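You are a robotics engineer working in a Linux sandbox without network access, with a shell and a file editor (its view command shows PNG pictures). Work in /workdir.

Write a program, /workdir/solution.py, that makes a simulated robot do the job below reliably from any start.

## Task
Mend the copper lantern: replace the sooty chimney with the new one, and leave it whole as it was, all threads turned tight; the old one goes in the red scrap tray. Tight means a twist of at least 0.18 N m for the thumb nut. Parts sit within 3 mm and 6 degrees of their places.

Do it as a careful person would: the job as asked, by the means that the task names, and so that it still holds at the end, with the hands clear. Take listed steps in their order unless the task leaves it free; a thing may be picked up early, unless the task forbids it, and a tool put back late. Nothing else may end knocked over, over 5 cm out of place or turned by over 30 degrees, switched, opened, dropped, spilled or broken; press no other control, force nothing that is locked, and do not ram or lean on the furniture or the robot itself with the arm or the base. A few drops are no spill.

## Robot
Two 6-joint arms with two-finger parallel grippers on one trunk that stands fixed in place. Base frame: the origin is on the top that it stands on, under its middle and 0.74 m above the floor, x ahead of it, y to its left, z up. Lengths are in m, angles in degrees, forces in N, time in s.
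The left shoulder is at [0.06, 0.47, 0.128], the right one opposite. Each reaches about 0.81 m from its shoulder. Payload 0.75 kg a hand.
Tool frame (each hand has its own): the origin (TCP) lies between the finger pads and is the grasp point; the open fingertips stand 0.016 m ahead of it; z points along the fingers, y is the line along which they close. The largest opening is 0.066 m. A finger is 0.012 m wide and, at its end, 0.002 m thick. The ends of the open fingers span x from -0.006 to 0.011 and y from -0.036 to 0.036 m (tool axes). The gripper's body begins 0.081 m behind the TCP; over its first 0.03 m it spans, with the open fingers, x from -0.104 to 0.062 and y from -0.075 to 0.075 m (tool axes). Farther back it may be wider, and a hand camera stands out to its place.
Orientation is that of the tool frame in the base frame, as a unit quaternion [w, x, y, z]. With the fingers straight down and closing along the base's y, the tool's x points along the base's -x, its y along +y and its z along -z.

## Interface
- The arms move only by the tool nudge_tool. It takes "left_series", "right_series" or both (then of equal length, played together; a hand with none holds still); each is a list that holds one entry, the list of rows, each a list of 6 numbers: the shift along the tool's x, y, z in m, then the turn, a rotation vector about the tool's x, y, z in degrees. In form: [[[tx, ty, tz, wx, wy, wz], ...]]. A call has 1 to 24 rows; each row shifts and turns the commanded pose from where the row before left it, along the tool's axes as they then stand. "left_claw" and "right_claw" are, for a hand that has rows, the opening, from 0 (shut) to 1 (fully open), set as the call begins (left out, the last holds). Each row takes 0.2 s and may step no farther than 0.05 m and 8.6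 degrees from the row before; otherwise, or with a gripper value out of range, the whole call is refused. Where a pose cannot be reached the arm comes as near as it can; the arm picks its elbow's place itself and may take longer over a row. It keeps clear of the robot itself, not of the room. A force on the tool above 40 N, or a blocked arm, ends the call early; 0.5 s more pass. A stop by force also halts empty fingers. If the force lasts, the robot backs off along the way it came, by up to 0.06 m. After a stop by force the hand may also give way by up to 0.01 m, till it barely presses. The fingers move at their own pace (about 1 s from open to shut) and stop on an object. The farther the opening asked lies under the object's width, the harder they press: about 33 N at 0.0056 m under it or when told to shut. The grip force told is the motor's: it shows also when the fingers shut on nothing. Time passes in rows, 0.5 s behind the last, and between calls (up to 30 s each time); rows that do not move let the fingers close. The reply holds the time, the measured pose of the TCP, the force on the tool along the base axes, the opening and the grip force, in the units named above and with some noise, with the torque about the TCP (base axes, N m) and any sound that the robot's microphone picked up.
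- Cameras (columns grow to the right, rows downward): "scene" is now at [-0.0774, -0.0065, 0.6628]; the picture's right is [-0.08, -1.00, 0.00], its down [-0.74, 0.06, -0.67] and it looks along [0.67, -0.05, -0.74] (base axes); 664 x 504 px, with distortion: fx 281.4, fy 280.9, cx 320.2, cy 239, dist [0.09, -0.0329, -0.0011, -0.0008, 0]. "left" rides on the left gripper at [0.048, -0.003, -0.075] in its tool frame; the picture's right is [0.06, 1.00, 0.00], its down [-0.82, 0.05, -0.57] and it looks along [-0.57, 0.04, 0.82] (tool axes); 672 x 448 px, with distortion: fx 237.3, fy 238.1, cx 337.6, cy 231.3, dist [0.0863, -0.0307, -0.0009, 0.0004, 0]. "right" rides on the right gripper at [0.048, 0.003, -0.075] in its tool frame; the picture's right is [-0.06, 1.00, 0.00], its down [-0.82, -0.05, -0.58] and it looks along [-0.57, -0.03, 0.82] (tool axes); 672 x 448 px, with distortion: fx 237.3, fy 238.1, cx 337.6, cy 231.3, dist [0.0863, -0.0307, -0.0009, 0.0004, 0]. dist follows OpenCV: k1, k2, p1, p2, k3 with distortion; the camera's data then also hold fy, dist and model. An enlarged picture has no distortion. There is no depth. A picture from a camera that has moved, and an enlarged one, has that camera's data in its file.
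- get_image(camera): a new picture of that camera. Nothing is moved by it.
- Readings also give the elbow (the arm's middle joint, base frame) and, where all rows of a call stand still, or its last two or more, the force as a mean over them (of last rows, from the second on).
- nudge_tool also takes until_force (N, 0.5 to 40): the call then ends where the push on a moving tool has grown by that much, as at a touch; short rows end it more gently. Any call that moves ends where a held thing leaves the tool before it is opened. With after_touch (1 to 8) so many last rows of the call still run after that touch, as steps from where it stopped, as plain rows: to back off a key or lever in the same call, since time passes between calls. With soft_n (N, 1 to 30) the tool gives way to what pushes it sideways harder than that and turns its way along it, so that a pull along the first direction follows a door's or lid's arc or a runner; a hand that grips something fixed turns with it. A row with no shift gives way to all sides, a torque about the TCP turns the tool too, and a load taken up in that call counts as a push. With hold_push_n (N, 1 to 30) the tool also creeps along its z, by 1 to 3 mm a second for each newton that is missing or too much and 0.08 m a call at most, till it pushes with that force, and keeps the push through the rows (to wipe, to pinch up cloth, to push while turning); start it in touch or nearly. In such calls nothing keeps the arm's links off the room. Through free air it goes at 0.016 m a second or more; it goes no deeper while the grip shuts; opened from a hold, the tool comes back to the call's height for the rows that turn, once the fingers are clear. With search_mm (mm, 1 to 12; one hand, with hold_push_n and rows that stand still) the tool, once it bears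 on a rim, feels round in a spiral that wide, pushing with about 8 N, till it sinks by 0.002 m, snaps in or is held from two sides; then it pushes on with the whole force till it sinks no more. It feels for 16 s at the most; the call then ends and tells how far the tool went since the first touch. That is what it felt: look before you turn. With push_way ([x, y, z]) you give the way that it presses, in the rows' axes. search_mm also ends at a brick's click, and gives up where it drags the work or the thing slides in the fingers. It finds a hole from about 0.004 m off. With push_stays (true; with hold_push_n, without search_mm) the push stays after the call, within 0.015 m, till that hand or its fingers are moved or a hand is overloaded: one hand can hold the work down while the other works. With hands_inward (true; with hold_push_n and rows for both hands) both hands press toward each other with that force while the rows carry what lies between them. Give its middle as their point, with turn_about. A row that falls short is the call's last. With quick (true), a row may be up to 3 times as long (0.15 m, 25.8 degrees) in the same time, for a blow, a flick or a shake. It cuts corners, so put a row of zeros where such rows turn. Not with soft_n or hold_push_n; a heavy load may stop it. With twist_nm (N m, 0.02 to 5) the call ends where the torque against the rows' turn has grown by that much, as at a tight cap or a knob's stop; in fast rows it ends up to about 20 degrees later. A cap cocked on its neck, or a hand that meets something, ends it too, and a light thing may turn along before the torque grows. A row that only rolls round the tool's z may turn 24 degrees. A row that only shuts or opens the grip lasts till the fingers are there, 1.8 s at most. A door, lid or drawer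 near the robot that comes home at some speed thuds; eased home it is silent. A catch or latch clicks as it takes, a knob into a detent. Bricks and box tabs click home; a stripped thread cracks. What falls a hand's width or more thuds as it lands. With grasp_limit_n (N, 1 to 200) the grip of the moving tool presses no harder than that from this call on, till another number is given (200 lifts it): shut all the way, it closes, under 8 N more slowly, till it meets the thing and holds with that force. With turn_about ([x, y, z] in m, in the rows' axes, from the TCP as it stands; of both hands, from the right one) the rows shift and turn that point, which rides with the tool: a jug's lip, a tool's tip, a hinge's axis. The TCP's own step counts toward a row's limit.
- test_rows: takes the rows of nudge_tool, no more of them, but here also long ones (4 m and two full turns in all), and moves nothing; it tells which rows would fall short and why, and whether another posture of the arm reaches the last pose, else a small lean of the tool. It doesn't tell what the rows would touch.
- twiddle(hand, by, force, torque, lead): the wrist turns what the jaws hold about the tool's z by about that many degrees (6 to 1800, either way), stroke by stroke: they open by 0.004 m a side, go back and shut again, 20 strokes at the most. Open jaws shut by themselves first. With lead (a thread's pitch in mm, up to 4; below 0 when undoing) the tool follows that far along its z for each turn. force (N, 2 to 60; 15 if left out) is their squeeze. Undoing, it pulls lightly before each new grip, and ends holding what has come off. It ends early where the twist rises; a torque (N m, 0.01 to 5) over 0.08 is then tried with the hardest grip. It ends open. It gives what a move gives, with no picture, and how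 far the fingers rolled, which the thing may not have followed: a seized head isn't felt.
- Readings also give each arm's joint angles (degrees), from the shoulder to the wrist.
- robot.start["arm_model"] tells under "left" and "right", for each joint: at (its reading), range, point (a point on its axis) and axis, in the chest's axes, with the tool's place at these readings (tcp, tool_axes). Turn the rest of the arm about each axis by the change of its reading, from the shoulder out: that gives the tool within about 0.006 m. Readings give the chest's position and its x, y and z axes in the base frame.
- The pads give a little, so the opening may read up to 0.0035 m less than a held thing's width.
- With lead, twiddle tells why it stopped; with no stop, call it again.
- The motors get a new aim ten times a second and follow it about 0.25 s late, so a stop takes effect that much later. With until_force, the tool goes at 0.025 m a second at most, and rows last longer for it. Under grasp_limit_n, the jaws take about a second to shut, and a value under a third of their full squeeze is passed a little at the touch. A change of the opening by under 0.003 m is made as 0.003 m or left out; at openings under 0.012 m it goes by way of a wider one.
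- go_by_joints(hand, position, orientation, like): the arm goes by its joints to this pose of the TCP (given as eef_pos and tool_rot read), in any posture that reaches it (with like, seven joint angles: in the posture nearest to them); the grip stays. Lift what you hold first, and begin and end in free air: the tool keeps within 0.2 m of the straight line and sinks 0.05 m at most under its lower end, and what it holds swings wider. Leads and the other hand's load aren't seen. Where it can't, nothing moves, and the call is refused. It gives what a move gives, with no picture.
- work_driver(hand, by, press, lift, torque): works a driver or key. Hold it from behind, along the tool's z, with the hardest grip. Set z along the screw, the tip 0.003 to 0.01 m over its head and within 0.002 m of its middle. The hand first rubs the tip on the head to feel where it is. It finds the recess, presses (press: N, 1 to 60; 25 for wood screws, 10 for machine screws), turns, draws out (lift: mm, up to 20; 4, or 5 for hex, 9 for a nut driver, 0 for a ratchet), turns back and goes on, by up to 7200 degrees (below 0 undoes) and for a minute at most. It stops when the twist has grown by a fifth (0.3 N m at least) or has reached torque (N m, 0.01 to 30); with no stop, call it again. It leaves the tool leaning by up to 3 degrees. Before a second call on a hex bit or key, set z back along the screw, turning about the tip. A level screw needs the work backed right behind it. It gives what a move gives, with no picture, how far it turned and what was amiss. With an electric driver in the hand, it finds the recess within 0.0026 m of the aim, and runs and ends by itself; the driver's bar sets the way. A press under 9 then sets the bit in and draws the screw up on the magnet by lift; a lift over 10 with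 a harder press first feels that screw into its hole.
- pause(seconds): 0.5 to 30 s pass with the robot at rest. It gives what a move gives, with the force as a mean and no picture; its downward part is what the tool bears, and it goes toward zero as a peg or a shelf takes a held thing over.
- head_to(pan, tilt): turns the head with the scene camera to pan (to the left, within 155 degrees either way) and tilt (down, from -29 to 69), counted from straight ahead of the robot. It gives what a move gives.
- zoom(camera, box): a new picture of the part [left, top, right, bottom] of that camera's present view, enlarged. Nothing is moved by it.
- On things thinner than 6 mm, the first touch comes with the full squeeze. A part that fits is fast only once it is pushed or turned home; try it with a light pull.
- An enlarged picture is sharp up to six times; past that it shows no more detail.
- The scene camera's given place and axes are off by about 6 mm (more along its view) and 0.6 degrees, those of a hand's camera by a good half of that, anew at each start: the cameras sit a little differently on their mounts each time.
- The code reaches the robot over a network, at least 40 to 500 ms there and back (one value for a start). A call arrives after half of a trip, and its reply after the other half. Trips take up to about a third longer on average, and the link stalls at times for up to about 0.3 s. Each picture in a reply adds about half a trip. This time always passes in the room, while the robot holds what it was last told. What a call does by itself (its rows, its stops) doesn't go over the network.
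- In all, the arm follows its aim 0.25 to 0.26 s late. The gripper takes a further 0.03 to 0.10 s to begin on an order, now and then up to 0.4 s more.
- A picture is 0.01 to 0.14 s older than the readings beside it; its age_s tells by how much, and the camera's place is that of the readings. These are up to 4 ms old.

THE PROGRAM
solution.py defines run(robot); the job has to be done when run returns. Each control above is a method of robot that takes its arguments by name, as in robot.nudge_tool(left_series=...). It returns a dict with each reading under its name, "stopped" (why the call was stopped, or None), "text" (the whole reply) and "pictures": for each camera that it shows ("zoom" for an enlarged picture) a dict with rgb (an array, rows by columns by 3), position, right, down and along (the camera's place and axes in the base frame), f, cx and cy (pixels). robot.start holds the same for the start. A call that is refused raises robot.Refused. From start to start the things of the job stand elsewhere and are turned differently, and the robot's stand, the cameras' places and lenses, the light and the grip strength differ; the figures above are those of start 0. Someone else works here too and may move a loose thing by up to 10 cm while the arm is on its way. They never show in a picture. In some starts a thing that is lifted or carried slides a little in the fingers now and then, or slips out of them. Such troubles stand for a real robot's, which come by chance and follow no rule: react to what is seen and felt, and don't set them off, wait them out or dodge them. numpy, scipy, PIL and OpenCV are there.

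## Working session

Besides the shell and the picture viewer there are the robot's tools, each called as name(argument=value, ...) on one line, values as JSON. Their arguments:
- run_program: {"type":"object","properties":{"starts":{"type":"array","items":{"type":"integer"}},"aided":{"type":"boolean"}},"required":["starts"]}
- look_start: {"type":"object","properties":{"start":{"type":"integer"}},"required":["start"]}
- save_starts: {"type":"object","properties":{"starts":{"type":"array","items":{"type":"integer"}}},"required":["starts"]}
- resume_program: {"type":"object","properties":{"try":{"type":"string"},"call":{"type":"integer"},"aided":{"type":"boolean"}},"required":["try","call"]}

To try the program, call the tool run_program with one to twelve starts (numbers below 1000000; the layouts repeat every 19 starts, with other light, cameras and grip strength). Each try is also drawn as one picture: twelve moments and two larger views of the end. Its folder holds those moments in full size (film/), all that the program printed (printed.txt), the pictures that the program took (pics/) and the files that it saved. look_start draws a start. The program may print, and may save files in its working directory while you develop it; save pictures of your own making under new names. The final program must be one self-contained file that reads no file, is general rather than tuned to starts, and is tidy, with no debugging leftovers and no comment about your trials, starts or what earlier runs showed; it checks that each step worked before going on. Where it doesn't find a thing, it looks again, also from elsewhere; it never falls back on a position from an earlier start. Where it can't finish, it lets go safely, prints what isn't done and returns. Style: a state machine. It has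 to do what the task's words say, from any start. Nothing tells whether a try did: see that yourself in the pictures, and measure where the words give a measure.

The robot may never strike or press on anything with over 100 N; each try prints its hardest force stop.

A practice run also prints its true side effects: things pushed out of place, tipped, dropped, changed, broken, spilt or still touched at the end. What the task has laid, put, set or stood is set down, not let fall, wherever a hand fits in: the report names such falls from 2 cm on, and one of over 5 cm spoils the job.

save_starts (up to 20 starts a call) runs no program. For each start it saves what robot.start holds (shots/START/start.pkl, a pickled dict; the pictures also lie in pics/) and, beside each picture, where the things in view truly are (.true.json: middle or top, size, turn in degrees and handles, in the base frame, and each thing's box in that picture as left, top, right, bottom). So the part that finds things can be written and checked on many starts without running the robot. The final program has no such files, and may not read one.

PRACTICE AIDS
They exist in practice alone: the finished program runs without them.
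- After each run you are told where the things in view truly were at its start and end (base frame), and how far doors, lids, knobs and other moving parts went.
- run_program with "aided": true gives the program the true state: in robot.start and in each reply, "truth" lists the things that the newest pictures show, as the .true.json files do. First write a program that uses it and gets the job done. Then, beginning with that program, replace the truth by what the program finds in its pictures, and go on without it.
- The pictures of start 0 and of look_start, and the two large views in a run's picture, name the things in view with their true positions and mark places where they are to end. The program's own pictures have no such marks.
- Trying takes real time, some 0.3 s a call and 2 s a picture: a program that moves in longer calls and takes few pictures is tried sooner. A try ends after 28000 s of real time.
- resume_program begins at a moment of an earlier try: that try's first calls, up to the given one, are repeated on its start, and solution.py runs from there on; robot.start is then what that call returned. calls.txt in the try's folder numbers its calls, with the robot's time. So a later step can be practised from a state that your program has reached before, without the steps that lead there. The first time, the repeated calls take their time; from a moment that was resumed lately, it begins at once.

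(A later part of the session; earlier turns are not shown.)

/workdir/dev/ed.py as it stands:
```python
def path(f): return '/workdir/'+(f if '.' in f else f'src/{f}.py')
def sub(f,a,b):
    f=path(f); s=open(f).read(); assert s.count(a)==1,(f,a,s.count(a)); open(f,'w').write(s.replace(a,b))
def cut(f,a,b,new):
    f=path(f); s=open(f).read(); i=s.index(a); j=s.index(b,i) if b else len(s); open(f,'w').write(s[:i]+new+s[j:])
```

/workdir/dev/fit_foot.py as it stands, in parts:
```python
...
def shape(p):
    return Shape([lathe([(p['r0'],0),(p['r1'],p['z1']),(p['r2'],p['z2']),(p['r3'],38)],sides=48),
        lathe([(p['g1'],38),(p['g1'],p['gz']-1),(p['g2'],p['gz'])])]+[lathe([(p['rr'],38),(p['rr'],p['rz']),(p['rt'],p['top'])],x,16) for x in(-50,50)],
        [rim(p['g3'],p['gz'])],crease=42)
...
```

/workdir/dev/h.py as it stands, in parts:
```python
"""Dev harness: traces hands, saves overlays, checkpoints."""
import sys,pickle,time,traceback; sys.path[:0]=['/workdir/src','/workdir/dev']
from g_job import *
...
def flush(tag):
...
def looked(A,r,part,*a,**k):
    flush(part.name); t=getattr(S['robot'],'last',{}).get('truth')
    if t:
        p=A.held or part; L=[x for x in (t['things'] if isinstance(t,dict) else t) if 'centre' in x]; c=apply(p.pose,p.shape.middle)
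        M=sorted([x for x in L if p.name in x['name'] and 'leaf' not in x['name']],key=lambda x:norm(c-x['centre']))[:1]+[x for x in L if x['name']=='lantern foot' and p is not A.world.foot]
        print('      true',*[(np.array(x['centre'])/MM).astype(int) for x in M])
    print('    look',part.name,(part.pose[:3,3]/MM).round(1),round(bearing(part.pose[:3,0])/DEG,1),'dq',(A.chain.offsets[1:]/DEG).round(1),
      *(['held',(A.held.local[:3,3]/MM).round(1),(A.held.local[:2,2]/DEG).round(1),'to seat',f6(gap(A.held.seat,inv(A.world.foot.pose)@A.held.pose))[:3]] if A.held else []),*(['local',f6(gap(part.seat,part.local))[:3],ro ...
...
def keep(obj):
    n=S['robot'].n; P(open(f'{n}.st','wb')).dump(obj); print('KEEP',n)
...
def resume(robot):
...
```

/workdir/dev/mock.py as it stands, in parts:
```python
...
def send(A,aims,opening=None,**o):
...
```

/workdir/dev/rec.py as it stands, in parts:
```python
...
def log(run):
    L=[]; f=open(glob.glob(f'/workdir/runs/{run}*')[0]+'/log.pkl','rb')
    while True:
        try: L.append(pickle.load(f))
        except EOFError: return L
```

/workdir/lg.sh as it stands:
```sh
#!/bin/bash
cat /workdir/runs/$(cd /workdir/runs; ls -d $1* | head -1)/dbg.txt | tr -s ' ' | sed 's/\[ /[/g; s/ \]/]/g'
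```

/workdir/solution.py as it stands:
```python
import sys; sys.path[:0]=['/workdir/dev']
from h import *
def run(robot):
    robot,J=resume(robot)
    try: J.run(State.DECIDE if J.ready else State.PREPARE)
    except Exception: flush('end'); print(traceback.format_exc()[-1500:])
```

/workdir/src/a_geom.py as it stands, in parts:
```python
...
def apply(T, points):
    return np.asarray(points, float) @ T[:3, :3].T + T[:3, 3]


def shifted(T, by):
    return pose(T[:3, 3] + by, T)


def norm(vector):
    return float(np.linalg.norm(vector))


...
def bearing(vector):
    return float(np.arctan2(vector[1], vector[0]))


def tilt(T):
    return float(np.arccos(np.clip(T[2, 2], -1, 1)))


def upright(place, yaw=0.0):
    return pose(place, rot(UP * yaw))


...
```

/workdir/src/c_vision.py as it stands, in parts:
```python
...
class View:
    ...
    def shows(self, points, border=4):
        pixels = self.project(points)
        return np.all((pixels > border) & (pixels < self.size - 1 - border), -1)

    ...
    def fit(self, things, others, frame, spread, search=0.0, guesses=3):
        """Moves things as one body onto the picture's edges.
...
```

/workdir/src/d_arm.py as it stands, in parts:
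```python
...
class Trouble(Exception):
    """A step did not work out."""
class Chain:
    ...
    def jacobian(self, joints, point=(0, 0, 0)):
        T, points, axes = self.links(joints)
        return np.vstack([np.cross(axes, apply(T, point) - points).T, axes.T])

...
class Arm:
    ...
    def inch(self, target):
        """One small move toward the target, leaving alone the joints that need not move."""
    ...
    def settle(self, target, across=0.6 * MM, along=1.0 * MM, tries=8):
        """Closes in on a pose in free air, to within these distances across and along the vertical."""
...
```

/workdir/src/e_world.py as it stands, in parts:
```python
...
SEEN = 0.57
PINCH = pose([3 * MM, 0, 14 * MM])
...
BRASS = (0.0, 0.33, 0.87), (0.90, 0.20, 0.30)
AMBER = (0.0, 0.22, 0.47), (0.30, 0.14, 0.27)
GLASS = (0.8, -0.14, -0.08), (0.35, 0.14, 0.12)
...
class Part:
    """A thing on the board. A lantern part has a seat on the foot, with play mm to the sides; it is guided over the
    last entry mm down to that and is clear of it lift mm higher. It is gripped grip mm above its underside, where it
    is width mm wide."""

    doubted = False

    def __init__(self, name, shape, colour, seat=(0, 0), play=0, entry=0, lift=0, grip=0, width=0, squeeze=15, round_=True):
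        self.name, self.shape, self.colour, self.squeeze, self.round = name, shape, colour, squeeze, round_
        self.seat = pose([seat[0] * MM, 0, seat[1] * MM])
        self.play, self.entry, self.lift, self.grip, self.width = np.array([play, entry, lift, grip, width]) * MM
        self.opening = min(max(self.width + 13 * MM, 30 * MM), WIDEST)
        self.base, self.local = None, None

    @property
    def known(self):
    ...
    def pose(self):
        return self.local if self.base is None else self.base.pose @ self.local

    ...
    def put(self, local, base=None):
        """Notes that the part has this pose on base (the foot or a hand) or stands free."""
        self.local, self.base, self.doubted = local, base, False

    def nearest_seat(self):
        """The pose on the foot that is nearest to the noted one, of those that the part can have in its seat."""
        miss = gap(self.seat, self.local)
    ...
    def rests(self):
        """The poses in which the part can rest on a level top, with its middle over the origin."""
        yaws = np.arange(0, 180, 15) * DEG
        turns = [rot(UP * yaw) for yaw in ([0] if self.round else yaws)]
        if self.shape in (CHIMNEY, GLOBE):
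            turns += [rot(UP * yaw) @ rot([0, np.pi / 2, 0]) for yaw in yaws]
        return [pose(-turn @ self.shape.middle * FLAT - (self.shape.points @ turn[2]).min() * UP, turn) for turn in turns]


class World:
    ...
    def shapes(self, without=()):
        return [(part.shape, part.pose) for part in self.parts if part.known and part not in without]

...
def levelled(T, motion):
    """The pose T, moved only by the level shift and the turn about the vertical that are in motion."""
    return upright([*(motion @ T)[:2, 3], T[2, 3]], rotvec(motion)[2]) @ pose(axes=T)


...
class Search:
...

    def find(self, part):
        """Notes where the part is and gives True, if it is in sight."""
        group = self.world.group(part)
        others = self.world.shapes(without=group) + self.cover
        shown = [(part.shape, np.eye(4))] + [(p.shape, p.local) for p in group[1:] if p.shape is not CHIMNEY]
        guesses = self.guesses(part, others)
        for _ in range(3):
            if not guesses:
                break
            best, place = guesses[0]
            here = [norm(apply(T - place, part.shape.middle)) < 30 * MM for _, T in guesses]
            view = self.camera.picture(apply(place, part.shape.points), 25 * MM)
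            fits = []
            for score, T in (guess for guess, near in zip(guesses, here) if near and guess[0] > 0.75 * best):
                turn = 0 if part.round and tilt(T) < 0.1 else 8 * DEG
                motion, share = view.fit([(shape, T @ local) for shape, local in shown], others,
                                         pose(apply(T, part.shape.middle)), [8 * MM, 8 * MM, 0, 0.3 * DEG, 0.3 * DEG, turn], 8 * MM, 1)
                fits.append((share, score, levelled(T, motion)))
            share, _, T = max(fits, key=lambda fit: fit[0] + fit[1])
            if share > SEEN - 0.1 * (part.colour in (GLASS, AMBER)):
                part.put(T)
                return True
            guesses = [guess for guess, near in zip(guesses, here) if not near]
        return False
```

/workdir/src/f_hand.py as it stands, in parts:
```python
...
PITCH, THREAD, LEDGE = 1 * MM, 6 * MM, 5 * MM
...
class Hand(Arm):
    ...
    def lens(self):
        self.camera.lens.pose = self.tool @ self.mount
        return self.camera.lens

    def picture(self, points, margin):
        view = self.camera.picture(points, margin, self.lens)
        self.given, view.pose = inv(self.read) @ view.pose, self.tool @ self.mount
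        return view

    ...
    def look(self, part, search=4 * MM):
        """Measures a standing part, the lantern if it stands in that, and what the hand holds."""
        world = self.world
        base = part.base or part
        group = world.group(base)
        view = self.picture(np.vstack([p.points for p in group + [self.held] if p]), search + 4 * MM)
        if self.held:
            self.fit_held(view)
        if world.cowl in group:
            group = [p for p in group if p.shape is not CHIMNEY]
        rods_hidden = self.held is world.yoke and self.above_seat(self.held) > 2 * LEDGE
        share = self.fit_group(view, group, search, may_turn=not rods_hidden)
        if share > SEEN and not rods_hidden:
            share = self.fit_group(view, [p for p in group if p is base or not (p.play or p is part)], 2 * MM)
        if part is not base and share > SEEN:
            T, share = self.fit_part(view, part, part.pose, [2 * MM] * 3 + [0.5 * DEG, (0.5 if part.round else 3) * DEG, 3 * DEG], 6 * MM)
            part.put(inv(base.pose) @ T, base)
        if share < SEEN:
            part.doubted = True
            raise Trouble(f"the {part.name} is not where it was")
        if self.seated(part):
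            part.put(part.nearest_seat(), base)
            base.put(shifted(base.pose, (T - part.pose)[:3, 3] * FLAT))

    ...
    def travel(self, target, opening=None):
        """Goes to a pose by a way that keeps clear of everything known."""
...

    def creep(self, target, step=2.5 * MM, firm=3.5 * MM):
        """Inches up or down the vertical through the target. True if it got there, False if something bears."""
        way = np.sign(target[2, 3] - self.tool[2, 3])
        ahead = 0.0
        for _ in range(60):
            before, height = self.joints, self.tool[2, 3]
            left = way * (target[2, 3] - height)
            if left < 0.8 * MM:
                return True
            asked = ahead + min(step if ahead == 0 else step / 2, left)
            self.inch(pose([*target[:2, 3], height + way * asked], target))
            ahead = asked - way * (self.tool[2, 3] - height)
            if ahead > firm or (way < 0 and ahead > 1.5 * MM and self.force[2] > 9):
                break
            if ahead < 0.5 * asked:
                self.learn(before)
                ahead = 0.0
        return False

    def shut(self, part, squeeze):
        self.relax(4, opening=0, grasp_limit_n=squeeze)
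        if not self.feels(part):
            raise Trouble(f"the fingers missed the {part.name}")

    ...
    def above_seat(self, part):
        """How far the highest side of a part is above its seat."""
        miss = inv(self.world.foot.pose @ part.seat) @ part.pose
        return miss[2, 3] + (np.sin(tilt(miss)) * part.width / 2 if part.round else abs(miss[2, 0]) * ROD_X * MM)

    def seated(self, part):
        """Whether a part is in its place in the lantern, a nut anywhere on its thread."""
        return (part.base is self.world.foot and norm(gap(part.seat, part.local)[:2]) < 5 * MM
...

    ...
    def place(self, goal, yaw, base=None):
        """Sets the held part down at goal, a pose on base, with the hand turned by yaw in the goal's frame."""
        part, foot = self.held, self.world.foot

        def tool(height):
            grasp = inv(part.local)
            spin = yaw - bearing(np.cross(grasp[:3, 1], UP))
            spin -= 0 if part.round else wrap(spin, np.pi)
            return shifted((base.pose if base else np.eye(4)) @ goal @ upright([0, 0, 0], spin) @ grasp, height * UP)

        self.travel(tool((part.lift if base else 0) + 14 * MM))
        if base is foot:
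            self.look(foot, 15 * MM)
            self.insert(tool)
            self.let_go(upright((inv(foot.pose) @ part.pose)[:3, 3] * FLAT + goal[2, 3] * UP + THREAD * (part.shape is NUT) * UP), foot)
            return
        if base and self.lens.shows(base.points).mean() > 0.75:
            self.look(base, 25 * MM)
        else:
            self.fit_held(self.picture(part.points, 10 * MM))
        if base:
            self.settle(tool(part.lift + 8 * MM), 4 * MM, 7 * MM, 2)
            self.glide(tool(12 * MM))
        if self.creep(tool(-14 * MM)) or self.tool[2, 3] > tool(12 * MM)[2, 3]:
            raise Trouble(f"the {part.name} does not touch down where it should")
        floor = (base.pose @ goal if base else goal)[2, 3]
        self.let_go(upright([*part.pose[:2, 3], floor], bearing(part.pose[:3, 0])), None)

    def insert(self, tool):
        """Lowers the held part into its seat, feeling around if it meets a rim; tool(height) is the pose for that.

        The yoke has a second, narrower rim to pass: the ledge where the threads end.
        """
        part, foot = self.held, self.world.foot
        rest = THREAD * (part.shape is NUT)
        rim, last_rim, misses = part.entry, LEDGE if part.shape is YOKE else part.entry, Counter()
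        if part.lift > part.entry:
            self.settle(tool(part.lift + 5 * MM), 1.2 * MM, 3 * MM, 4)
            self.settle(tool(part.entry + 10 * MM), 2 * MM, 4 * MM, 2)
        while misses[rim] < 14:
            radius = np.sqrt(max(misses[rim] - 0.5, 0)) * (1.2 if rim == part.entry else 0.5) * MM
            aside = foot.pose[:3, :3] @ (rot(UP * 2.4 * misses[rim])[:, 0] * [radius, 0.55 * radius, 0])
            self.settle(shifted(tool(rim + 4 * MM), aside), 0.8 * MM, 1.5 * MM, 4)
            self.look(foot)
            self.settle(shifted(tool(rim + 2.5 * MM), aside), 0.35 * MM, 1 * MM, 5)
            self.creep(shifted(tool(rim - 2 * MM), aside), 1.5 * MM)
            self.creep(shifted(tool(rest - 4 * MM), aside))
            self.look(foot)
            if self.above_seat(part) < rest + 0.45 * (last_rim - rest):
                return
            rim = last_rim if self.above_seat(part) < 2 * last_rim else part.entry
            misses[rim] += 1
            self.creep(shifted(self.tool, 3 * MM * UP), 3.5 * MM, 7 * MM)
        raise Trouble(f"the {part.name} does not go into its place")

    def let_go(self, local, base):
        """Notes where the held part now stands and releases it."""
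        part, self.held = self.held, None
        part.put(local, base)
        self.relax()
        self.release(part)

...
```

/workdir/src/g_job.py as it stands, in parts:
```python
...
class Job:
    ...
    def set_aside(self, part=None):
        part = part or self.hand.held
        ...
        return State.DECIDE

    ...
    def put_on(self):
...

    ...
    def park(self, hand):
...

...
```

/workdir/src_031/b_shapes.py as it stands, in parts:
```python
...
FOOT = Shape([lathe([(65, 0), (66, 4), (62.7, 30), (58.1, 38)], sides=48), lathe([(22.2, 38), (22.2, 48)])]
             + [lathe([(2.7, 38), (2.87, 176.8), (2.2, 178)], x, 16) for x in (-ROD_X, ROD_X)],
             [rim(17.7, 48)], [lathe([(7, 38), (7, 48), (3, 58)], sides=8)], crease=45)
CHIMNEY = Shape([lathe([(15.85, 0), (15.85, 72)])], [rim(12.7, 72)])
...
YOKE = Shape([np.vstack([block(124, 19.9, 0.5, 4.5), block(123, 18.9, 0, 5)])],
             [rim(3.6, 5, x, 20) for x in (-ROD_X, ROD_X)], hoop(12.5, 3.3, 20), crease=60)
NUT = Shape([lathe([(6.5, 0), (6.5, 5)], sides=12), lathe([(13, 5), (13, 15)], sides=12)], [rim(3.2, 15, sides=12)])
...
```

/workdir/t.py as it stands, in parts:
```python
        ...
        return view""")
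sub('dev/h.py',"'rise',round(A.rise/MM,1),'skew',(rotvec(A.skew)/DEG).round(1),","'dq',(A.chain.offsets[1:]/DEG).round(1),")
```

View /workdir/v/a.png

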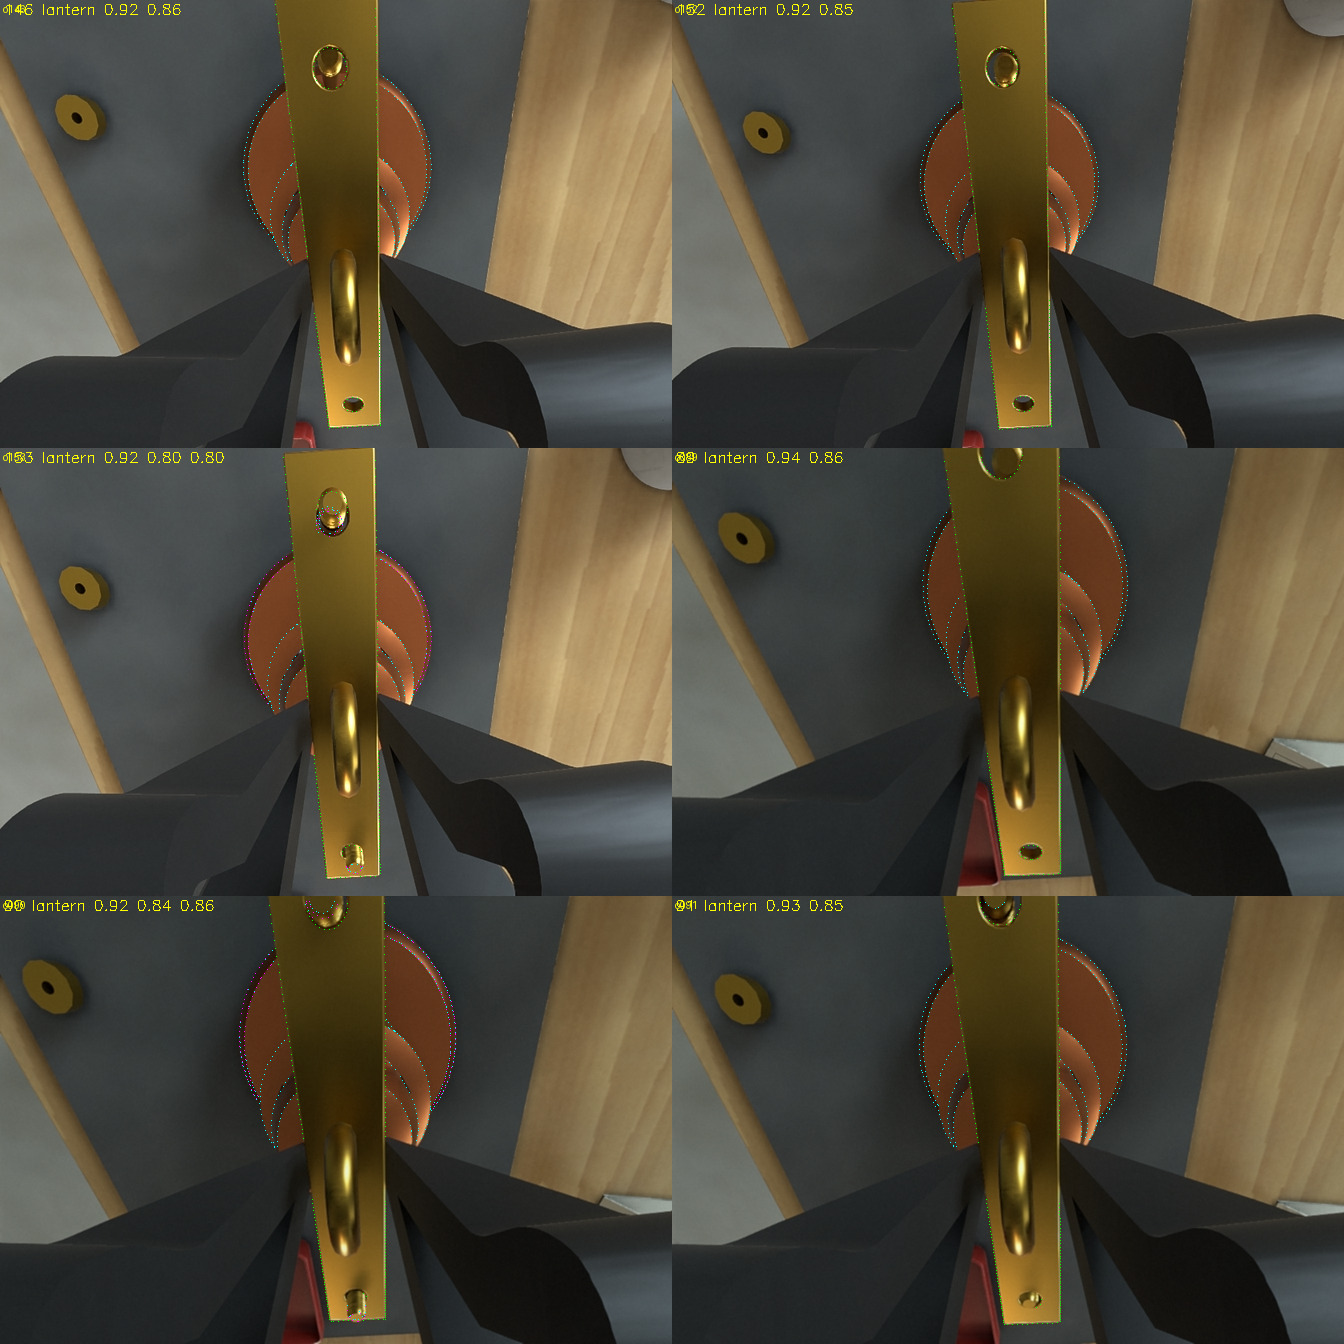

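```bash
cd /workdir && cp -r src src_032 && cat dev/ed.py && cat > /tmp/e.py <<'E'
import sys; sys.path[:0]=['/workdir/dev']
from ed import *
sub('e_world','AMBER = (0.0, 0.22, 0.47), (0.30, 0.14, 0.27)','AMBER = (0.05, 0.32, 0.70), (0.35, 0.26, 0.27)')
sub('e_world','''    doubted = False

    def __init__''','''    doubted, yaw = False, 0.0

    def __init__''')
sub('e_world','''        self.local, self.base, self.doubted = local, base, False
''','''        self.local, self.base, self.doubted = local, base, False
        if local is not None:
            self.yaw = bearing(local[:3, 0])
''')
sub('e_world','yaws = np.arange(0, 180, 15) * DEG','yaws = self.yaw + np.arange(-90, 90, 15) * DEG')
s=open('/workdir/src/e_world.py').read()
s=s[:s.index('    def find(self, part):')]+'''    def fit(self, view, part, T):
        """Fits a standing part, with what shows on it, from the pose T. Gives the share of edges found and the pose."""
        group = self.world.group(part)
        shown = [(part.shape, T)] + [(p.shape, T @ p.local) for p in group[1:] if p.shape is not CHIMNEY]
        spread = [8 * MM, 8 * MM, 0, 0.3 * DEG, 0.3 * DEG, 0 if part.round and tilt(T) < 0.1 else 8 * DEG]
        motion, share = view.fit(shown, self.world.shapes(without=group) + self.cover, pose(apply(T, part.shape.middle)), spread, 8 * MM, 1)
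        return share, levelled(T, motion)

    def find(self, part):
        """Notes where the part is and gives True, if it is in sight. A known part is only sought near where it was."""
        guesses = self.guesses(part, self.world.shapes(without=self.world.group(part)) + self.cover)
        guesses = [(score, T) for score, T in guesses if not part.known or norm(gap(part.pose, T)[:2]) < 0.15]
        for _ in range(3):
            if not guesses:
                break
            best, place = guesses[0]
            here = [norm(apply(T - place, part.shape.middle)) < 30 * MM for _, T in guesses]
            view = self.camera.picture(apply(place, part.shape.points), 25 * MM)
            fits = [(score, *self.fit(view, part, T)) for (score, T), near in zip(guesses, here) if near and score > 0.75 * best]
            score, share, T = max(fits, key=lambda fit: fit[0] + fit[1])
            if part.shape is FOOT:
                turned = (upright(T[:3, 3], part.yaw + turn * DEG) for turn in range(-90, 90, 6))
                share, T = max((self.fit(view, part, guess) for guess in turned), key=lambda fit: fit[0])
            if share > SEEN - 0.1 * (part.colour in (GLASS, AMBER) and score > 0.45):
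                part.put(T)
                return True
            guesses = [guess for guess, near in zip(guesses, here) if not near]
        return False
'''
open('/workdir/src/e_world.py','w').write(s)

sub('f_hand','''    def creep(self, target, step=2.5 * MM, firm=3.5 * MM):
        """Inches up or down the vertical through the target. True if it got there, False if something bears."""''','''    def creep(self, target, step=2.5 * MM, firm=3.5 * MM, led=False):
        """Inches up or down the vertical through the target, or as the rods lead. False if something bears."""''')
sub('f_hand','''            self.inch(pose([*target[:2, 3], height + way * asked], target))
''','''            line = self.tool if led else target
            self.inch(pose([*line[:2, 3], height + way * asked], line))
''')
sub('f_hand','''    def shut(self, part, squeeze):''','''    def wiggle(self, reach=3 * MM, turn=1 * DEG):
        """Rocks the wrist so that the fingertips sweep to and fro, in one level direction after another."""
        rates = self.chain.jacobian(self.joints, PINCH[:3, 3])[[0, 1, 5], 3:]
        moves = [reach * np.sin(k * np.pi / 4) * rot(UP * (k // 8) * 75 * DEG)[:, 0] + turn * np.sin(k * np.pi * 5 / 24) * UP
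                 for k in range(1, 49)]
        self.send([self.aim + np.r_[0, 0, 0, np.linalg.solve(rates, move)] for move in moves])

    def shut(self, part, squeeze):''')
s=open('/workdir/src/f_hand.py').read()
a=s.index('    def insert(self, tool):'); b=s.index('    def let_go(')
s=s[:a]+'''    def insert(self, tool):
        """Lowers the held part into its seat, feeling around if it meets the rim; tool(height) is the pose for that.

        The yoke is wiggled past the ledge where the threads end.
        """
        part, foot = self.held, self.world.foot
        rest, ledge = THREAD * (part.shape is NUT), LEDGE * (part.shape is YOKE)
        if part.lift > part.entry:
            self.settle(tool(part.lift + 5 * MM), 1.2 * MM, 3 * MM, 4)
            self.settle(tool(part.entry + 10 * MM), 2 * MM, 4 * MM, 2)
        for misses in range(14):
            radius = np.sqrt(max(misses - 0.5, 0)) * 1.2 * MM
            aside = foot.pose[:3, :3] @ (rot(UP * 2.4 * misses)[:, 0] * [radius, 0.55 * radius, 0])
            self.settle(shifted(tool(part.entry + 4 * MM), aside), 0.8 * MM, 1.5 * MM, 4)
            self.look(foot)
            self.settle(shifted(tool(part.entry + 2.5 * MM), aside), 0.35 * MM, 1 * MM, 5)
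            self.creep(shifted(tool(part.entry - 2 * MM), aside), 1.5 * MM)
            self.creep(shifted(tool(rest - 4 * MM), aside), led=ledge > 0)
            if ledge:
                self.wiggle()
                self.creep(tool(-4 * MM), led=True)
            self.look(foot)
            if self.above_seat(part) < 0.55 * (rest + ledge) + 0.45 * part.entry:
                return
            self.creep(shifted(self.tool, 3 * MM * UP), 3.5 * MM, 7 * MM)
        raise Trouble(f"the {part.name} does not go into its place")

'''+s[b:]
open('/workdir/src/f_hand.py','w').write(s)
E
python /tmp/e.py && cat > yoke_test.py <<'E'
import sys; sys.path[:0]=['/workdir/dev']
from h import *
def run(robot):
    robot,J=resume(robot); H,W=J.hand,J.world
    w=H.wiggle
    def wig(*a,**k):
        print('BEFORE'); H.look(W.foot); w(*a,**k); print('AFTER'); H.look(W.foot)
    H.wiggle=wig
    try:
        for k in range(7):
            J.put_on()
            print('RESULT',H.seated(W.yoke),round(H.above_seat(W.yoke)/MM,1))
            J.set_aside(W.yoke)
    except Exception: flush('end'); print(traceback.format_exc()[-1500:])
E
cp yoke_test.py solution.py; cat runs/032_start29/calls.txt | sed -n '507,510p'; python - <<'E'
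import sys; sys.path[:0]=['/workdir/dev']
import rec
L=rec.log('032_start61')
t=L[629][2]['truth']; t=t['things'] if isinstance(t,dict) else t
print([x for x in t if 'yoke' in x['name'] or 'foot' in x['name']])
E
```

```text
def path(f): return '/workdir/'+(f if '.' in f else f'src/{f}.py')
def sub(f,a,b):
    f=path(f); s=open(f).read(); assert s.count(a)==1,(f,a,s.count(a)); open(f,'w').write(s.replace(a,b))
def cut(f,a,b,new):
    f=path(f); s=open(f).read(); i=s.index(a); j=s.index(b,i) if b else len(s); open(f,'w').write(s[:i]+new+s[j:])
507 812.7 s nudge_tool
508 814.0 s nudge_tool
509 814.4 s zoom
510 819.5 s nudge_tool
[{'name': 'brass yoke', 'centre': [0.254, -0.075, 0.192], 'size': [0.124, 0.02, 0.035], 'yaw': 46.0, 'tilt': 1, 'foot_top_z': [0.174, 0.211]}, {'name': 'lantern foot', 'centre': [0.254, -0.076, 0.099], 'size': [0.132, 0.132, 0.179], 'yaw': 47.0, 'tilt': 0, 'foot_top_z': [0.01, 0.189]}]
```

```bash
cd /workdir && python - <<'E'
import sys; sys.path[:0]=['/workdir/dev']
from ed import *
sub('dev/h.py',"*[(np.array(x['centre'])/MM).astype(int) for x in M])","*[f\"{(np.array(x['centre'])/MM).round().astype(int)} t{x.get('tilt')}\" for x in M])")
E
```

```text
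(no output)
```

resume_program(try="032_start29", call=508, aided=true)

```text
start 29: the program ran to its end; ended at 1629 s after 554 calls; force stops 0; side effects: ln yoke is still touched; picture: runs/033_start29/film.png
truly, at the start (base frame, m): new chimney middle [0.416, 0.104, 0.046], turned 59.0 degrees; ribbed amber globe middle [0.255, -0.071, 0.093], turned 45.0 degrees; copper cowl middle [0.255, -0.071, 0.152], turned 45.0 degrees; brass yoke middle [0.255, -0.071, 0.189], turned 45.0 degrees; thumb nut middle [0.219, -0.106, 0.184], turned 45.0 degrees; thumb nut middle [0.29, -0.035, 0.184], turned 45.0 degrees; sooty chimney middle [0.255, -0.071, 0.084], turned 45.0 degrees; scrap top [0.481, 0.014, 0.014], turned 45.0 degrees; lantern leaflet middle [0.316, 0.376, 0.133], turned 36.0 degrees; lantern foot middle [0.255, -0.071, 0.1], turned 45.0 degrees; grey work board middle [0.283, -0.099, 0.005], turned 45.0 degrees; red scrap tray middle [0.481, 0.014, 0.023], turned 45.0 degrees
truly, at the end (base frame, m): new chimney middle [0.252, -0.07, 0.084], turned 13.0 degrees; ribbed amber globe middle [0.253, -0.071, 0.093], turned 50.0 degrees; copper cowl middle [0.254, -0.071, 0.152], turned 51.0 degrees; brass yoke middle [0.252, -0.076, 0.2], turned 44.0 degrees; thumb nut middle [0.108, -0.159, 0.018], turned 2.0 degrees; thumb nut middle [0.341, -0.223, 0.018], turned -31.0 degrees; sooty chimney middle [0.478, -0.006, 0.05], turned 10.0 degrees; scrap top [0.481, 0.014, 0.014], turned 45.0 degrees; lantern foot middle [0.252, -0.07, 0.1], turned 50.0 degrees; grey work board middle [0.283, -0.099, 0.005], turned 45.0 degrees; red scrap tray middle [0.481, 0.014, 0.023], turned 45.0 degrees; lantern leaflet middle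 [0.316, 0.376, 0.133], turned 36.0 degrees
resumed 032_start29/508 0.09
```

```bash
cd /workdir; cat > yk.sh <<'E'
#!/bin/bash
/workdir/lg.sh $1 | awk '/^ #/{c=$1; i=index($0," F "); F=substr($0,i+3); sub(/ Tz.*/,"",F)} /true/{t=$0} /^BEFORE|^AFTER/{m=$1} /look/{ l=$0; sub(/.*held/,"",l); sub(/.*local/,"free",l); if (m!="") {print substr(m,1,1), c, t, l; m=(m=="AFTER"?"END":"")} } /^RESULT/{print $0, t, l} /Trouble|Error/{print}' | sed 's/true//; s/  */ /g'
E
chmod +x yk.sh; ./yk.sh 033
```

```text
B #535 [255 -72 190] t3 [255 -72 100] t0 [4. -0.2 17.9] [4.9 0.1] to seat [-0.8 -0.3 -0.9]
A #538 [255 -71 189] t0 [255 -71 100] t0 [5.6 -0.2 17.1] [2.6 0.] to seat [-2.3 -0.1 -1.3]
E #541 [255 -71 189] t0 [255 -71 100] t0 [5.6 -0.2 17.1] [2.5 0.] to seat [-2. -0. -1.5]
RESULT True 0.0 [255 -72 189] t0 [255 -71 100] t0 free [0. 0. 0.] 0.0
B #585 [258 -73 206] t2 [255 -71 100] t0 [3.3 0. 16.2] [-0.9 0.6] to seat [0.8 0.4 17.5]
A #588 [255 -73 199] t4 [255 -71 100] t0 [3.3 -0. 15.7] [2.8 1.] to seat [-0.4 2.1 10.3]
E #593 [257 -71 194] t2 [256 -71 100] t0 [4.7 -0.2 16.5] [1.9 0.9] to seat [-0.8 1.9 3.9]
RESULT False 5.9 [256 -71 194] t0 [256 -71 100] t0 free [0.2 -0. 3.5] 2.8
B #633 [258 -73 206] t2 [256 -71 100] t0 [0.8 -0.1 17.2] [-3.5 1.3] to seat [0.4 0. 17.5]
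A #636 [255 -72 200] t2 [256 -71 100] t0 [0.9 -0. 17.2] [-2.7 1.5] to seat [-1. 2.7 10.4]
E #644 [256 -71 189] t1 [256 -71 100] t0 [0.8 -0. 16.9] [-2.6 1.4] to seat [0.1 2.8 1.]
RESULT True 0.0 [256 -71 189] t0 [256 -71 100] t0 free [0. 0. 0.] 0.0
B #684 [258 -74 206] t2 [256 -71 100] t0 [2.6 -0. 17.1] [-0.1 0.9] to seat [0.3 -0.7 17.3]
A #687 [256 -73 200] t3 [256 -71 100] t0 [2.3 -0.2 18.1] [3. 0.7] to seat [-0.5 1.7 9.8]
E #696 [256 -72 190] t1 [256 -71 100] t0 [3.4 -0.2 17.6] [2.2 1.] to seat [-1.5 0. -0.9]
RESULT True 0.0 [256 -71 189] t0 [256 -71 100] t0 free [0. 0. 0.] 0.0
B #736 [257 -74 206] t1 [256 -71 100] t0 [3.5 0. 19.1] [-0.6 0.8] to seat [-0. -0.1 17.4]
A #739 [256 -73 201] t3 [256 -72 100] t0 [2.9 -0.2 19.9] [3.3 0.9] to seat [-0. 1.7 9.9]
E #747 [256 -73 190] t4 [256 -72 100] t0 [2.8 -0. 18.3] [3.3 0.9] to seat [-1.4 0.9 1.4]
RESULT False 4.1 [255 -73 190] t4 [256 -72 100] t0 free [0.1 -0.1 1.6] 2.8
B #785 [258 -74 206] t1 [256 -72 100] t0 [3. -0. 18.8] [-0.6 1.1] to seat [-0.3 -0.7 17.3]
A #788 [256 -73 200] t2 [256 -72 100] t0 [2.6 -0. 18.4] [-0.4 1.] to seat [-0.3 1.7 10.6]
E #793 [256 -73 194] t2 [256 -72 100] t0 [2.5 -0. 18.4] [-0.6 1.] to seat [-0.8 -0.5 4.1]
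RESULT True 0.0 [255 -73 194] t0 [256 -72 100] t0 free [0. 0. 0.] 0.0
B #839 [254 -76 195] t12 [256 -72 100] t0 [4.3 -0.4 16.9] [7. 1.7] to seat [-0.8 0.4 4.9]
A #842 [254 -76 195] t12 [256 -72 100] t0 [3.4 -0.5 16.7] [10.2 1.4] to seat [-0.1 0.8 4.2]
E #844 [254 -76 195] t12 [256 -72 100] t0 [3.3 -0.5 16.7] [10.3 1.1] to seat [0. 0.9 4.2]
B #862 [253 -73 207] t1 [252 -71 100] t0 [3.2 -0. 15.6] [11.3 2.1] to seat [-0.5 -0.3 17.9]
A #865 [251 -73 207] t1 [252 -71 100] t0 [3.6 -0. 15.] [11.2 2.2] to seat [-2.4 1.9 18.]
E #867 [251 -73 207] t1 [252 -71 100] t0 [3.5 -0. 14.9] [10.9 2.1] to seat [-2.3 1.8 17.8]
B #882 [255 -74 207] t1 [252 -71 100] t0 [3.4 -0.1 15.] [10.8 2.1] to seat [0.2 -1.2 17.7]
A #885 [251 -73 207] t2 [252 -71 100] t0 [3.9 -0.2 15.5] [12.4 2.4] to seat [-3.1 1.9 17.]
E #887 [251 -73 207] t2 [252 -71 100] t0 [3.9 -0.3 15.7] [12.3 2.6] to seat [-3.2 1.9 16.9]
B #902 [254 -70 207] t2 [252 -71 100] t0 [3.6 -0.1 14.5] [11.6 2.3] to seat [1.9 1.6 17.7]
A #905 [255 -72 207] t3 [252 -71 100] t0 [3.9 -0.2 15.3] [13.2 2.2] to seat [1. -0.1 16.5]
E #907 [255 -72 206] t3 [252 -71 100] t0 [4. -0.2 15.1] [13. 2.3] to seat [1.1 -0.1 16.7]
B #927 [253 -74 207] t3 [252 -71 100] t0 [4. -0.2 15.3] [14.3 2.2] to seat [-2.3 0.3 16.7]
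A #930 [256 -76 204] t4 [252 -71 100] t0 [4.2 -0.3 15.2] [17.1 1.9] to seat [-1.2 -3.8 14.5]
E #934 [256 -76 203] t5 [252 -71 100] t0 [4.2 -0.3 15.4] [18.4 2.] to seat [-1.2 -3.8 13.2]
B #954 [256 -71 207] t4 [252 -71 100] t0 [4.1 -0.3 15.3] [20.5 2.7] to seat [1.6 -0.1 16.4]
A #957 [258 -74 206] t4 [252 -71 100] t0 [4.3 -0.3 15.1] [20.8 3.1] to seat [0.6 -3.1 16.]
E #960 [258 -74 206] t4 [252 -71 100] t0 [4.3 -0.4 15.2] [21. 3.5] to seat [0.5 -3.2 15.9]
B #976 [252 -72 207] t5 [252 -71 100] t0 [3.8 -0.1 13.5] [18.4 2.3] to seat [-1.5 2. 17.8]
A #979 [254 -75 206] t4 [252 -71 100] t0 [4.2 -0. 13.] [18.7 1.9] to seat [-2.4 -0.9 18.2]
E #981 [254 -75 206] t4 [252 -71 99] t0 [4.1 -0.1 13.] [18.2 2.3] to seat [-2.3 -0.9 18.1]
B #997 [253 -75 206] t2 [252 -71 100] t0 [4.1 -0.1 13.] [16.2 1.4] to seat [-2.6 -1.3 17.8]
A #1000 [249 -74 207] t2 [252 -71 100] t0 [4.3 -0. 12.2] [17.1 1.4] to seat [-4.6 2.4 17.9]
E #1002 [249 -74 207] t2 [252 -71 100] t0 [4.2 -0. 12.5] [16.9 1.6] to seat [-4.5 2.4 18.1]
B #1010 [255 -70 206] t2 [252 -71 100] t0 [4.3 -0. 12.2] [16.4 1.4] to seat [2.6 0.7 17.5]
A #1013 [255 -72 206] t2 [252 -71 100] t0 [4.5 -0. 11.7] [16.7 1.3] to seat [1.5 -0.3 17.5]
E #1015 [255 -72 206] t2 [252 -71 100] t0 [4.9 -0.2 13.] [18.6 1.4] to seat [0.7 -0.5 16.3]
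B #1030 [249 -74 207] t2 [252 -71 100] t0 [4.5 -0. 11.6] [16.6 1.3] to seat [-4.7 1.9 18.1]
A #1033 [250 -75 207] t2 [252 -71 100] t0 [4.5 -0. 11.4] [16. 1.3] to seat [-4.8 0.9 18.1]
E #1035 [250 -75 207] t2 [252 -71 100] t0 [4.7 -0. 11.1] [16.5 1.3] to seat [-4.8 0.8 18.2]
B #1054 [254 -75 200] t7 [252 -70 100] t0 [3.7 -0.2 11.1] [20.5 0.4] to seat [1.3 -2.7 11.]
A #1057 [252 -76 196] t12 [252 -70 100] t0 [3.5 -0.1 10.7] [24.9 0.1] to seat [0.2 -2.5 7.4]
E #1060 [252 -76 196] t12 [252 -70 100] t0 [3.5 -0.1 10.7] [25. -0.1] to seat [0.3 -2.5 6.9]
 raise Trouble("a pose is out of reach")
d_arm.Trouble: a pose is out of reach
```

```bash
cd /workdir && cat > /tmp/e.py <<'E'
import sys; sys.path[:0]=['/workdir/dev']
from ed import *
sub('f_hand','''            line = self.tool if led else target
            self.inch(pose([*line[:2, 3], height + way * asked], line))
''','''            self.inch(pose([*(self.tool if led else target)[:2, 3], height + way * asked], target))
''')
sub('f_hand','''        rods_hidden = self.held is world.yoke and self.above_seat(self.held) > 2 * LEDGE
''','''        rods_hidden = self.held is world.yoke and part is world.foot
''')
sub('f_hand','''        self.travel(tool((part.lift if base else 0) + 14 * MM))
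        if base is foot:
            self.look(foot, 15 * MM)
            self.insert(tool)
''','''        if base is foot:
            (self.thread if part.shape is YOKE else self.insert)(tool)
''')
sub('f_hand','''        if base and self.lens.shows(base.points).mean() > 0.75:''','''        self.travel(tool((part.lift if base else 0) + 14 * MM))
        if base and self.lens.shows(base.points).mean() > 0.75:''')
cut('f_hand','    def insert(self, tool):','    def let_go(','''    def insert(self, tool):
        """Lowers the held part into its seat, feeling around if it meets the rim; tool(height) is the pose for that."""
        part, foot = self.held, self.world.foot
        rest = THREAD * (part.shape is NUT)
        self.travel(tool(part.lift + 14 * MM))
        self.look(foot, 15 * MM)
        if part.lift > part.entry:
            self.settle(tool(part.lift + 5 * MM), 1.2 * MM, 3 * MM, 4)
            self.settle(tool(part.entry + 10 * MM), 2 * MM, 4 * MM, 2)
        for misses in range(14):
            radius = np.sqrt(max(misses - 0.5, 0)) * 1.2 * MM
            aside = foot.pose[:3, :3] @ (rot(UP * 2.4 * misses)[:, 0] * [radius, 0.55 * radius, 0])
            self.enter(lambda height: shifted(tool(height), aside))
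            self.creep(shifted(tool(rest - 4 * MM), aside))
            self.look(foot)
            if self.above_seat(part) < rest + 0.45 * (part.entry - rest):
                return
            self.creep(shifted(self.tool, 3 * MM * UP), 3.5 * MM, 7 * MM)
        raise Trouble(f"the {part.name} does not go into its place")

    def enter(self, tool):
        """Lines the held part up by sight just above the rim of its seat, and lowers it a little past that."""
        entry = self.held.entry
        self.settle(tool(entry + 4 * MM), 0.8 * MM, 1.5 * MM, 4)
        self.look(self.world.foot)
        self.settle(tool(entry + 2.5 * MM), 0.35 * MM, 1 * MM, 5)
        self.creep(tool(entry - 2 * MM), 1.5 * MM)

    def thread(self, tool):
        """Wiggles the held yoke onto the rods and past the ledge where their threads end.

        As it hides the rods, they are first seen from beside it, with the cowl, which then stands in for them.
        """
        yoke, foot = self.held, self.world.foot
        for along in (0, -3 * MM, 3 * MM):
            self.travel(tool(yoke.lift + 14 * MM) @ pose([0, 32 * MM, 0]))
            self.look(self.world.cowl, 15 * MM)
            self.settle(tool(yoke.lift + 12 * MM), 2 * MM, 3 * MM, 2)
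            self.look(foot, 10 * MM)
            self.enter(lambda height: shifted(tool(height), along * foot.pose[:3, 0]))
            for height in (yoke.entry - 5 * MM, LEDGE - 3 * MM, -4 * MM):
                self.wiggle()
                self.creep(tool(height), led=True)
                self.look(foot)
                if self.above_seat(yoke) > max(height, LEDGE) + 6 * MM:
                    break
            else:
                return
            self.creep(tool(yoke.lift + 14 * MM), 3.5 * MM, 7 * MM, led=True)
        raise Trouble("the yoke does not go onto the rods")

''')
E
python /tmp/e.py && cat > yoke_test.py <<'E'
import sys; sys.path[:0]=['/workdir/dev']
from h import *
def run(robot):
    robot,J=resume(robot); H,W=J.hand,J.world
    try:
        for k in range(6):
            J.put_on()
            print('RESULT',H.seated(W.yoke),round(H.above_seat(W.yoke)/MM,1))
            J.park(H); keep(J); J.head.picture(apply(W.foot.pose@W.yoke.seat,YOKE.points),15*MM); J.head.picture(W.foot.points,15*MM)
            if k==3: H.wiggle=lambda w=H.wiggle:H.above_seat(W.yoke)>9*MM and w()
            J.set_aside(W.yoke)
    except Exception: flush('end'); print(traceback.format_exc()[-1500:])
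E
cp yoke_test.py solution.py
cat > yk.sh <<'E'
#!/bin/bash
/workdir/lg.sh $1 | awk '/^PLACE yoke.*lantern/{on=1} /^PICK/{on=0} on&&/^ #/{c=$1; w=$4; if (w~/wiggle/) W="W"} /true/{t=$0} on&&/look/{ l=$0; sub(/.*held/,"",l); sub(/.*look yoke.*local/,"free",l); print c, W, t, l; W="" } /^RESULT/{print $0} /Trouble|Error/{print}' | sed 's/true//; s/  */ /g; s/to seat //; s/ 100\] t0/]/'
E
```

```text
(no output)
```

resume_program(try="032_start29", call=508, aided=true)

```text
start 29: the program ran to its end; ended at 1382 s after 316 calls; force stops 0; side effects: none; picture: runs/034_start29/film.png
truly, at the start (base frame, m): new chimney middle [0.416, 0.104, 0.046], turned 59.0 degrees; ribbed amber globe middle [0.255, -0.071, 0.093], turned 45.0 degrees; copper cowl middle [0.255, -0.071, 0.152], turned 45.0 degrees; brass yoke middle [0.255, -0.071, 0.189], turned 45.0 degrees; thumb nut middle [0.219, -0.106, 0.184], turned 45.0 degrees; thumb nut middle [0.29, -0.035, 0.184], turned 45.0 degrees; sooty chimney middle [0.255, -0.071, 0.084], turned 45.0 degrees; scrap top [0.481, 0.014, 0.014], turned 45.0 degrees; lantern leaflet middle [0.316, 0.376, 0.133], turned 36.0 degrees; lantern foot middle [0.255, -0.071, 0.1], turned 45.0 degrees; grey work board middle [0.283, -0.099, 0.005], turned 45.0 degrees; red scrap tray middle [0.481, 0.014, 0.023], turned 45.0 degrees
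truly, at the end (base frame, m): new chimney middle [0.268, -0.063, 0.084], turned 17.0 degrees; ribbed amber globe middle [0.268, -0.063, 0.093], turned 54.0 degrees; copper cowl middle [0.268, -0.063, 0.152], turned 54.0 degrees; brass yoke middle [0.266, -0.067, 0.196], turned 52.0 degrees; thumb nut middle [0.108, -0.159, 0.018], turned 2.0 degrees; thumb nut middle [0.341, -0.223, 0.018], turned -31.0 degrees; sooty chimney middle [0.478, -0.007, 0.05], turned 10.0 degrees; scrap top [0.481, 0.014, 0.014], turned 45.0 degrees; lantern foot middle [0.267, -0.063, 0.1], turned 54.0 degrees; grey work board middle [0.283, -0.099, 0.005], turned 45.0 degrees; lantern leaflet middle [0.316, 0.376, 0.133], turned 36.0 degrees; red scrap tray middle [0.481, 0.014, 0.023], turned 45.0 degrees
resumed 032_start29/508 0.09
```

```bash
cd /workdir; ./yk.sh 034 | head -70
```

```text
#511 [231 -47 216] t1 [255 -72] [3.9 0.1 17.2] [-0.1 0.] [-0.6 35.7 27.4] local [0.1 0.1 0.] 0.0
#513 [258 -74 215] t1 [255 -72] [3.8 0. 17.2] [0.1 0.5] [1.4 -2.2 25.5]
#515 [256 -73 210] t1 [255 -72] [3.7 0. 17.1] [0.2 0.5] [0.2 -0.1 20.2]
#528 W [255 -73 200] t1 [256 -72] [4.8 0. 16.8] [1.1 0.2] [-1.2 0.5 10.7]
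#534 W [255 -73 194] t1 [256 -72] [5. -0.2 17.9] [3. 0.3] [-1.7 0.5 3.7]
#539 W [255 -72 189] t0 [255 -72] [4.6 -0.2 17.8] [4.1 0.4] [-1.7 -0.2 -1.]
#543 [255 -72 189] t0 [255 -72] free [0. 0. 0.] 0.0
RESULT True 0.0
#573 [231 -50 215] t0 [255 -72] [2.8 0. 16.2] [-0.1 0.6] [-2.4 33.8 26.4] local [-0.1 0.1 0.] 0.0
#575 [255 -73 215] t0 [255 -72] [2.7 -0. 16.3] [0.1 0.9] [0.5 -0.5 25.6]
#577 [254 -74 209] t1 [255 -72] [2.8 -0.2 17.4] [1.6 1.5] [-0.6 -0.3 18.]
#589 W [256 -74 199] t2 [255 -73] [2.5 -0. 16.1] [0.4 1.5] [0.5 -0.6 10.1]
#596 W [255 -73 194] t1 [255 -73] [2.3 -0. 15.9] [-0.2 1.4] [1. 0.9 4.5]
#601 W [256 -73 190] t2 [256 -73] [3.6 -0. 15.6] [0.6 1.2] [0.3 -0.1 0.7]
#605 [256 -72 189] t0 [256 -73] free [0. 0. 0.] 0.0
RESULT True 0.0
#628 [232 -51 220] t0 [256 -73] [3.2 0. 16.4] [-0.4 0.7] [-2.5 33.6 31.5] local [-0.3 0.6 0.] 0.0
#630 [256 -75 217] t1 [256 -73] [3.1 -0. 16.4] [-0.1 1.1] [0.1 -1.2 27.2]
#632 [256 -74 208] t2 [256 -73] [3.1 0. 16.3] [-0.3 1.2] [0.7 -0.3 19.]
#645 W [256 -75 200] t2 [256 -73] [2.8 -0. 16.3] [0.5 0.9] [-0.2 -0. 10.4]
#652 W [256 -75 194] t1 [256 -74] [3.7 0. 15.9] [0.9 0.7] [-1.3 0.1 4.5]
#656 W [256 -75 189] t1 [256 -74] [3.6 0. 15.9] [0.9 0.6] [-0.8 0.8 0.6]
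#660 [256 -75 189] t0 [256 -74] free [0. 0. 0.] 0.0
RESULT True 0.0
#684 [236 -54 220] t1 [256 -74] [2.5 0. 16.1] [0.4 0.5] [-1.6 31. 31.7] local [-0.8 0.6 0.] 0.0
#686 [258 -77 217] t1 [256 -74] [2.4 0. 16.3] [0.3 0.8] [0. -1.1 27.3]
#689 [257 -76 209] t1 [256 -74] [2.4 -0. 16.2] [0.3 1.] [0. 0.1 20.]
#704 W [255 -78 201] t9 [256 -74] [1.7 -0.3 16.5] [7.6 0.9] [0.4 -1.3 11.8]
#714 [236 -54 220] t3 [256 -74] [2.1 0. 15.6] [10. 1.] [-0.2 29.7 31.1] local [-1.2 0.2 0.] 0.0
#716 [256 -76 216] t0 [256 -74] [2.2 -0. 15.7] [10.2 1.2] [-0.9 0.1 27.4]
#718 [254 -77 208] t0 [256 -74] [2.2 -0. 15.7] [10.1 1.4] [-3. 0.4 19.2]
#726 W [254 -78 207] t0 [256 -74] [2.4 0. 15.2] [10. 1.5] [-3.8 -0.1 17.8]
#735 [236 -51 218] t1 [256 -74] [2.4 0. 15.2] [9.9 1.5] [0.8 31.2 28.8] local [-1.1 -0. 0.] 0.0
#737 [256 -77 218] t0 [256 -74] [2.5 -0. 15.3] [10.2 1.7] [-1. -1. 28.9]
#740 [259 -73 208] t0 [256 -74] [3.3 0. 15.] [10.5 1.7] [2.1 -0.4 18.8]
#754 W [256 -73 200] t1 [256 -74] [2.4 -0. 14.8] [10.8 1.9] [0.9 1.6 10.7]
#761 W [257 -74 194] t1 [256 -74] [2.4 -0. 14.6] [10.5 2.] [0.7 0.8 4.5]
#766 W [256 -75 192] t3 [256 -74] [2.3 -0. 14.6] [12.9 2.] [0.5 0.6 2.4]
#770 [256 -75 190] t4 [256 -74] free [0. 0. 0.] 0.0
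RESULT True 0.0
#791 [234 -51 221] t1 [256 -74] [3.2 0.1 17.] [0.8 0.1] [-1.9 34. 32.] local [-1.4 -0.1 0.] 0.0
#793 [259 -77 216] t1 [256 -74] [3.1 0. 17.] [0.9 0.6] [0.5 -2.7 27.]
#798 [256 -77 207] t1 [256 -74] [3. 0. 17.] [1.2 0.7] [-1.5 -0.5 17.3]
#811 W [256 -78 201] t7 [256 -74] [2.3 -0.2 17.] [7.3 0.5] [0.4 -2. 11.1]
#818 W [254 -78 196] t12 [256 -74] [1.6 -0.2 17.8] [16.2 0.2] [0.7 -0.2 6.]
 raise Trouble(self.reply["stopped"])
d_arm.Trouble: stopped in row 5 (right hand): the held thing left the tool; the commanded pose is now the measured one
```

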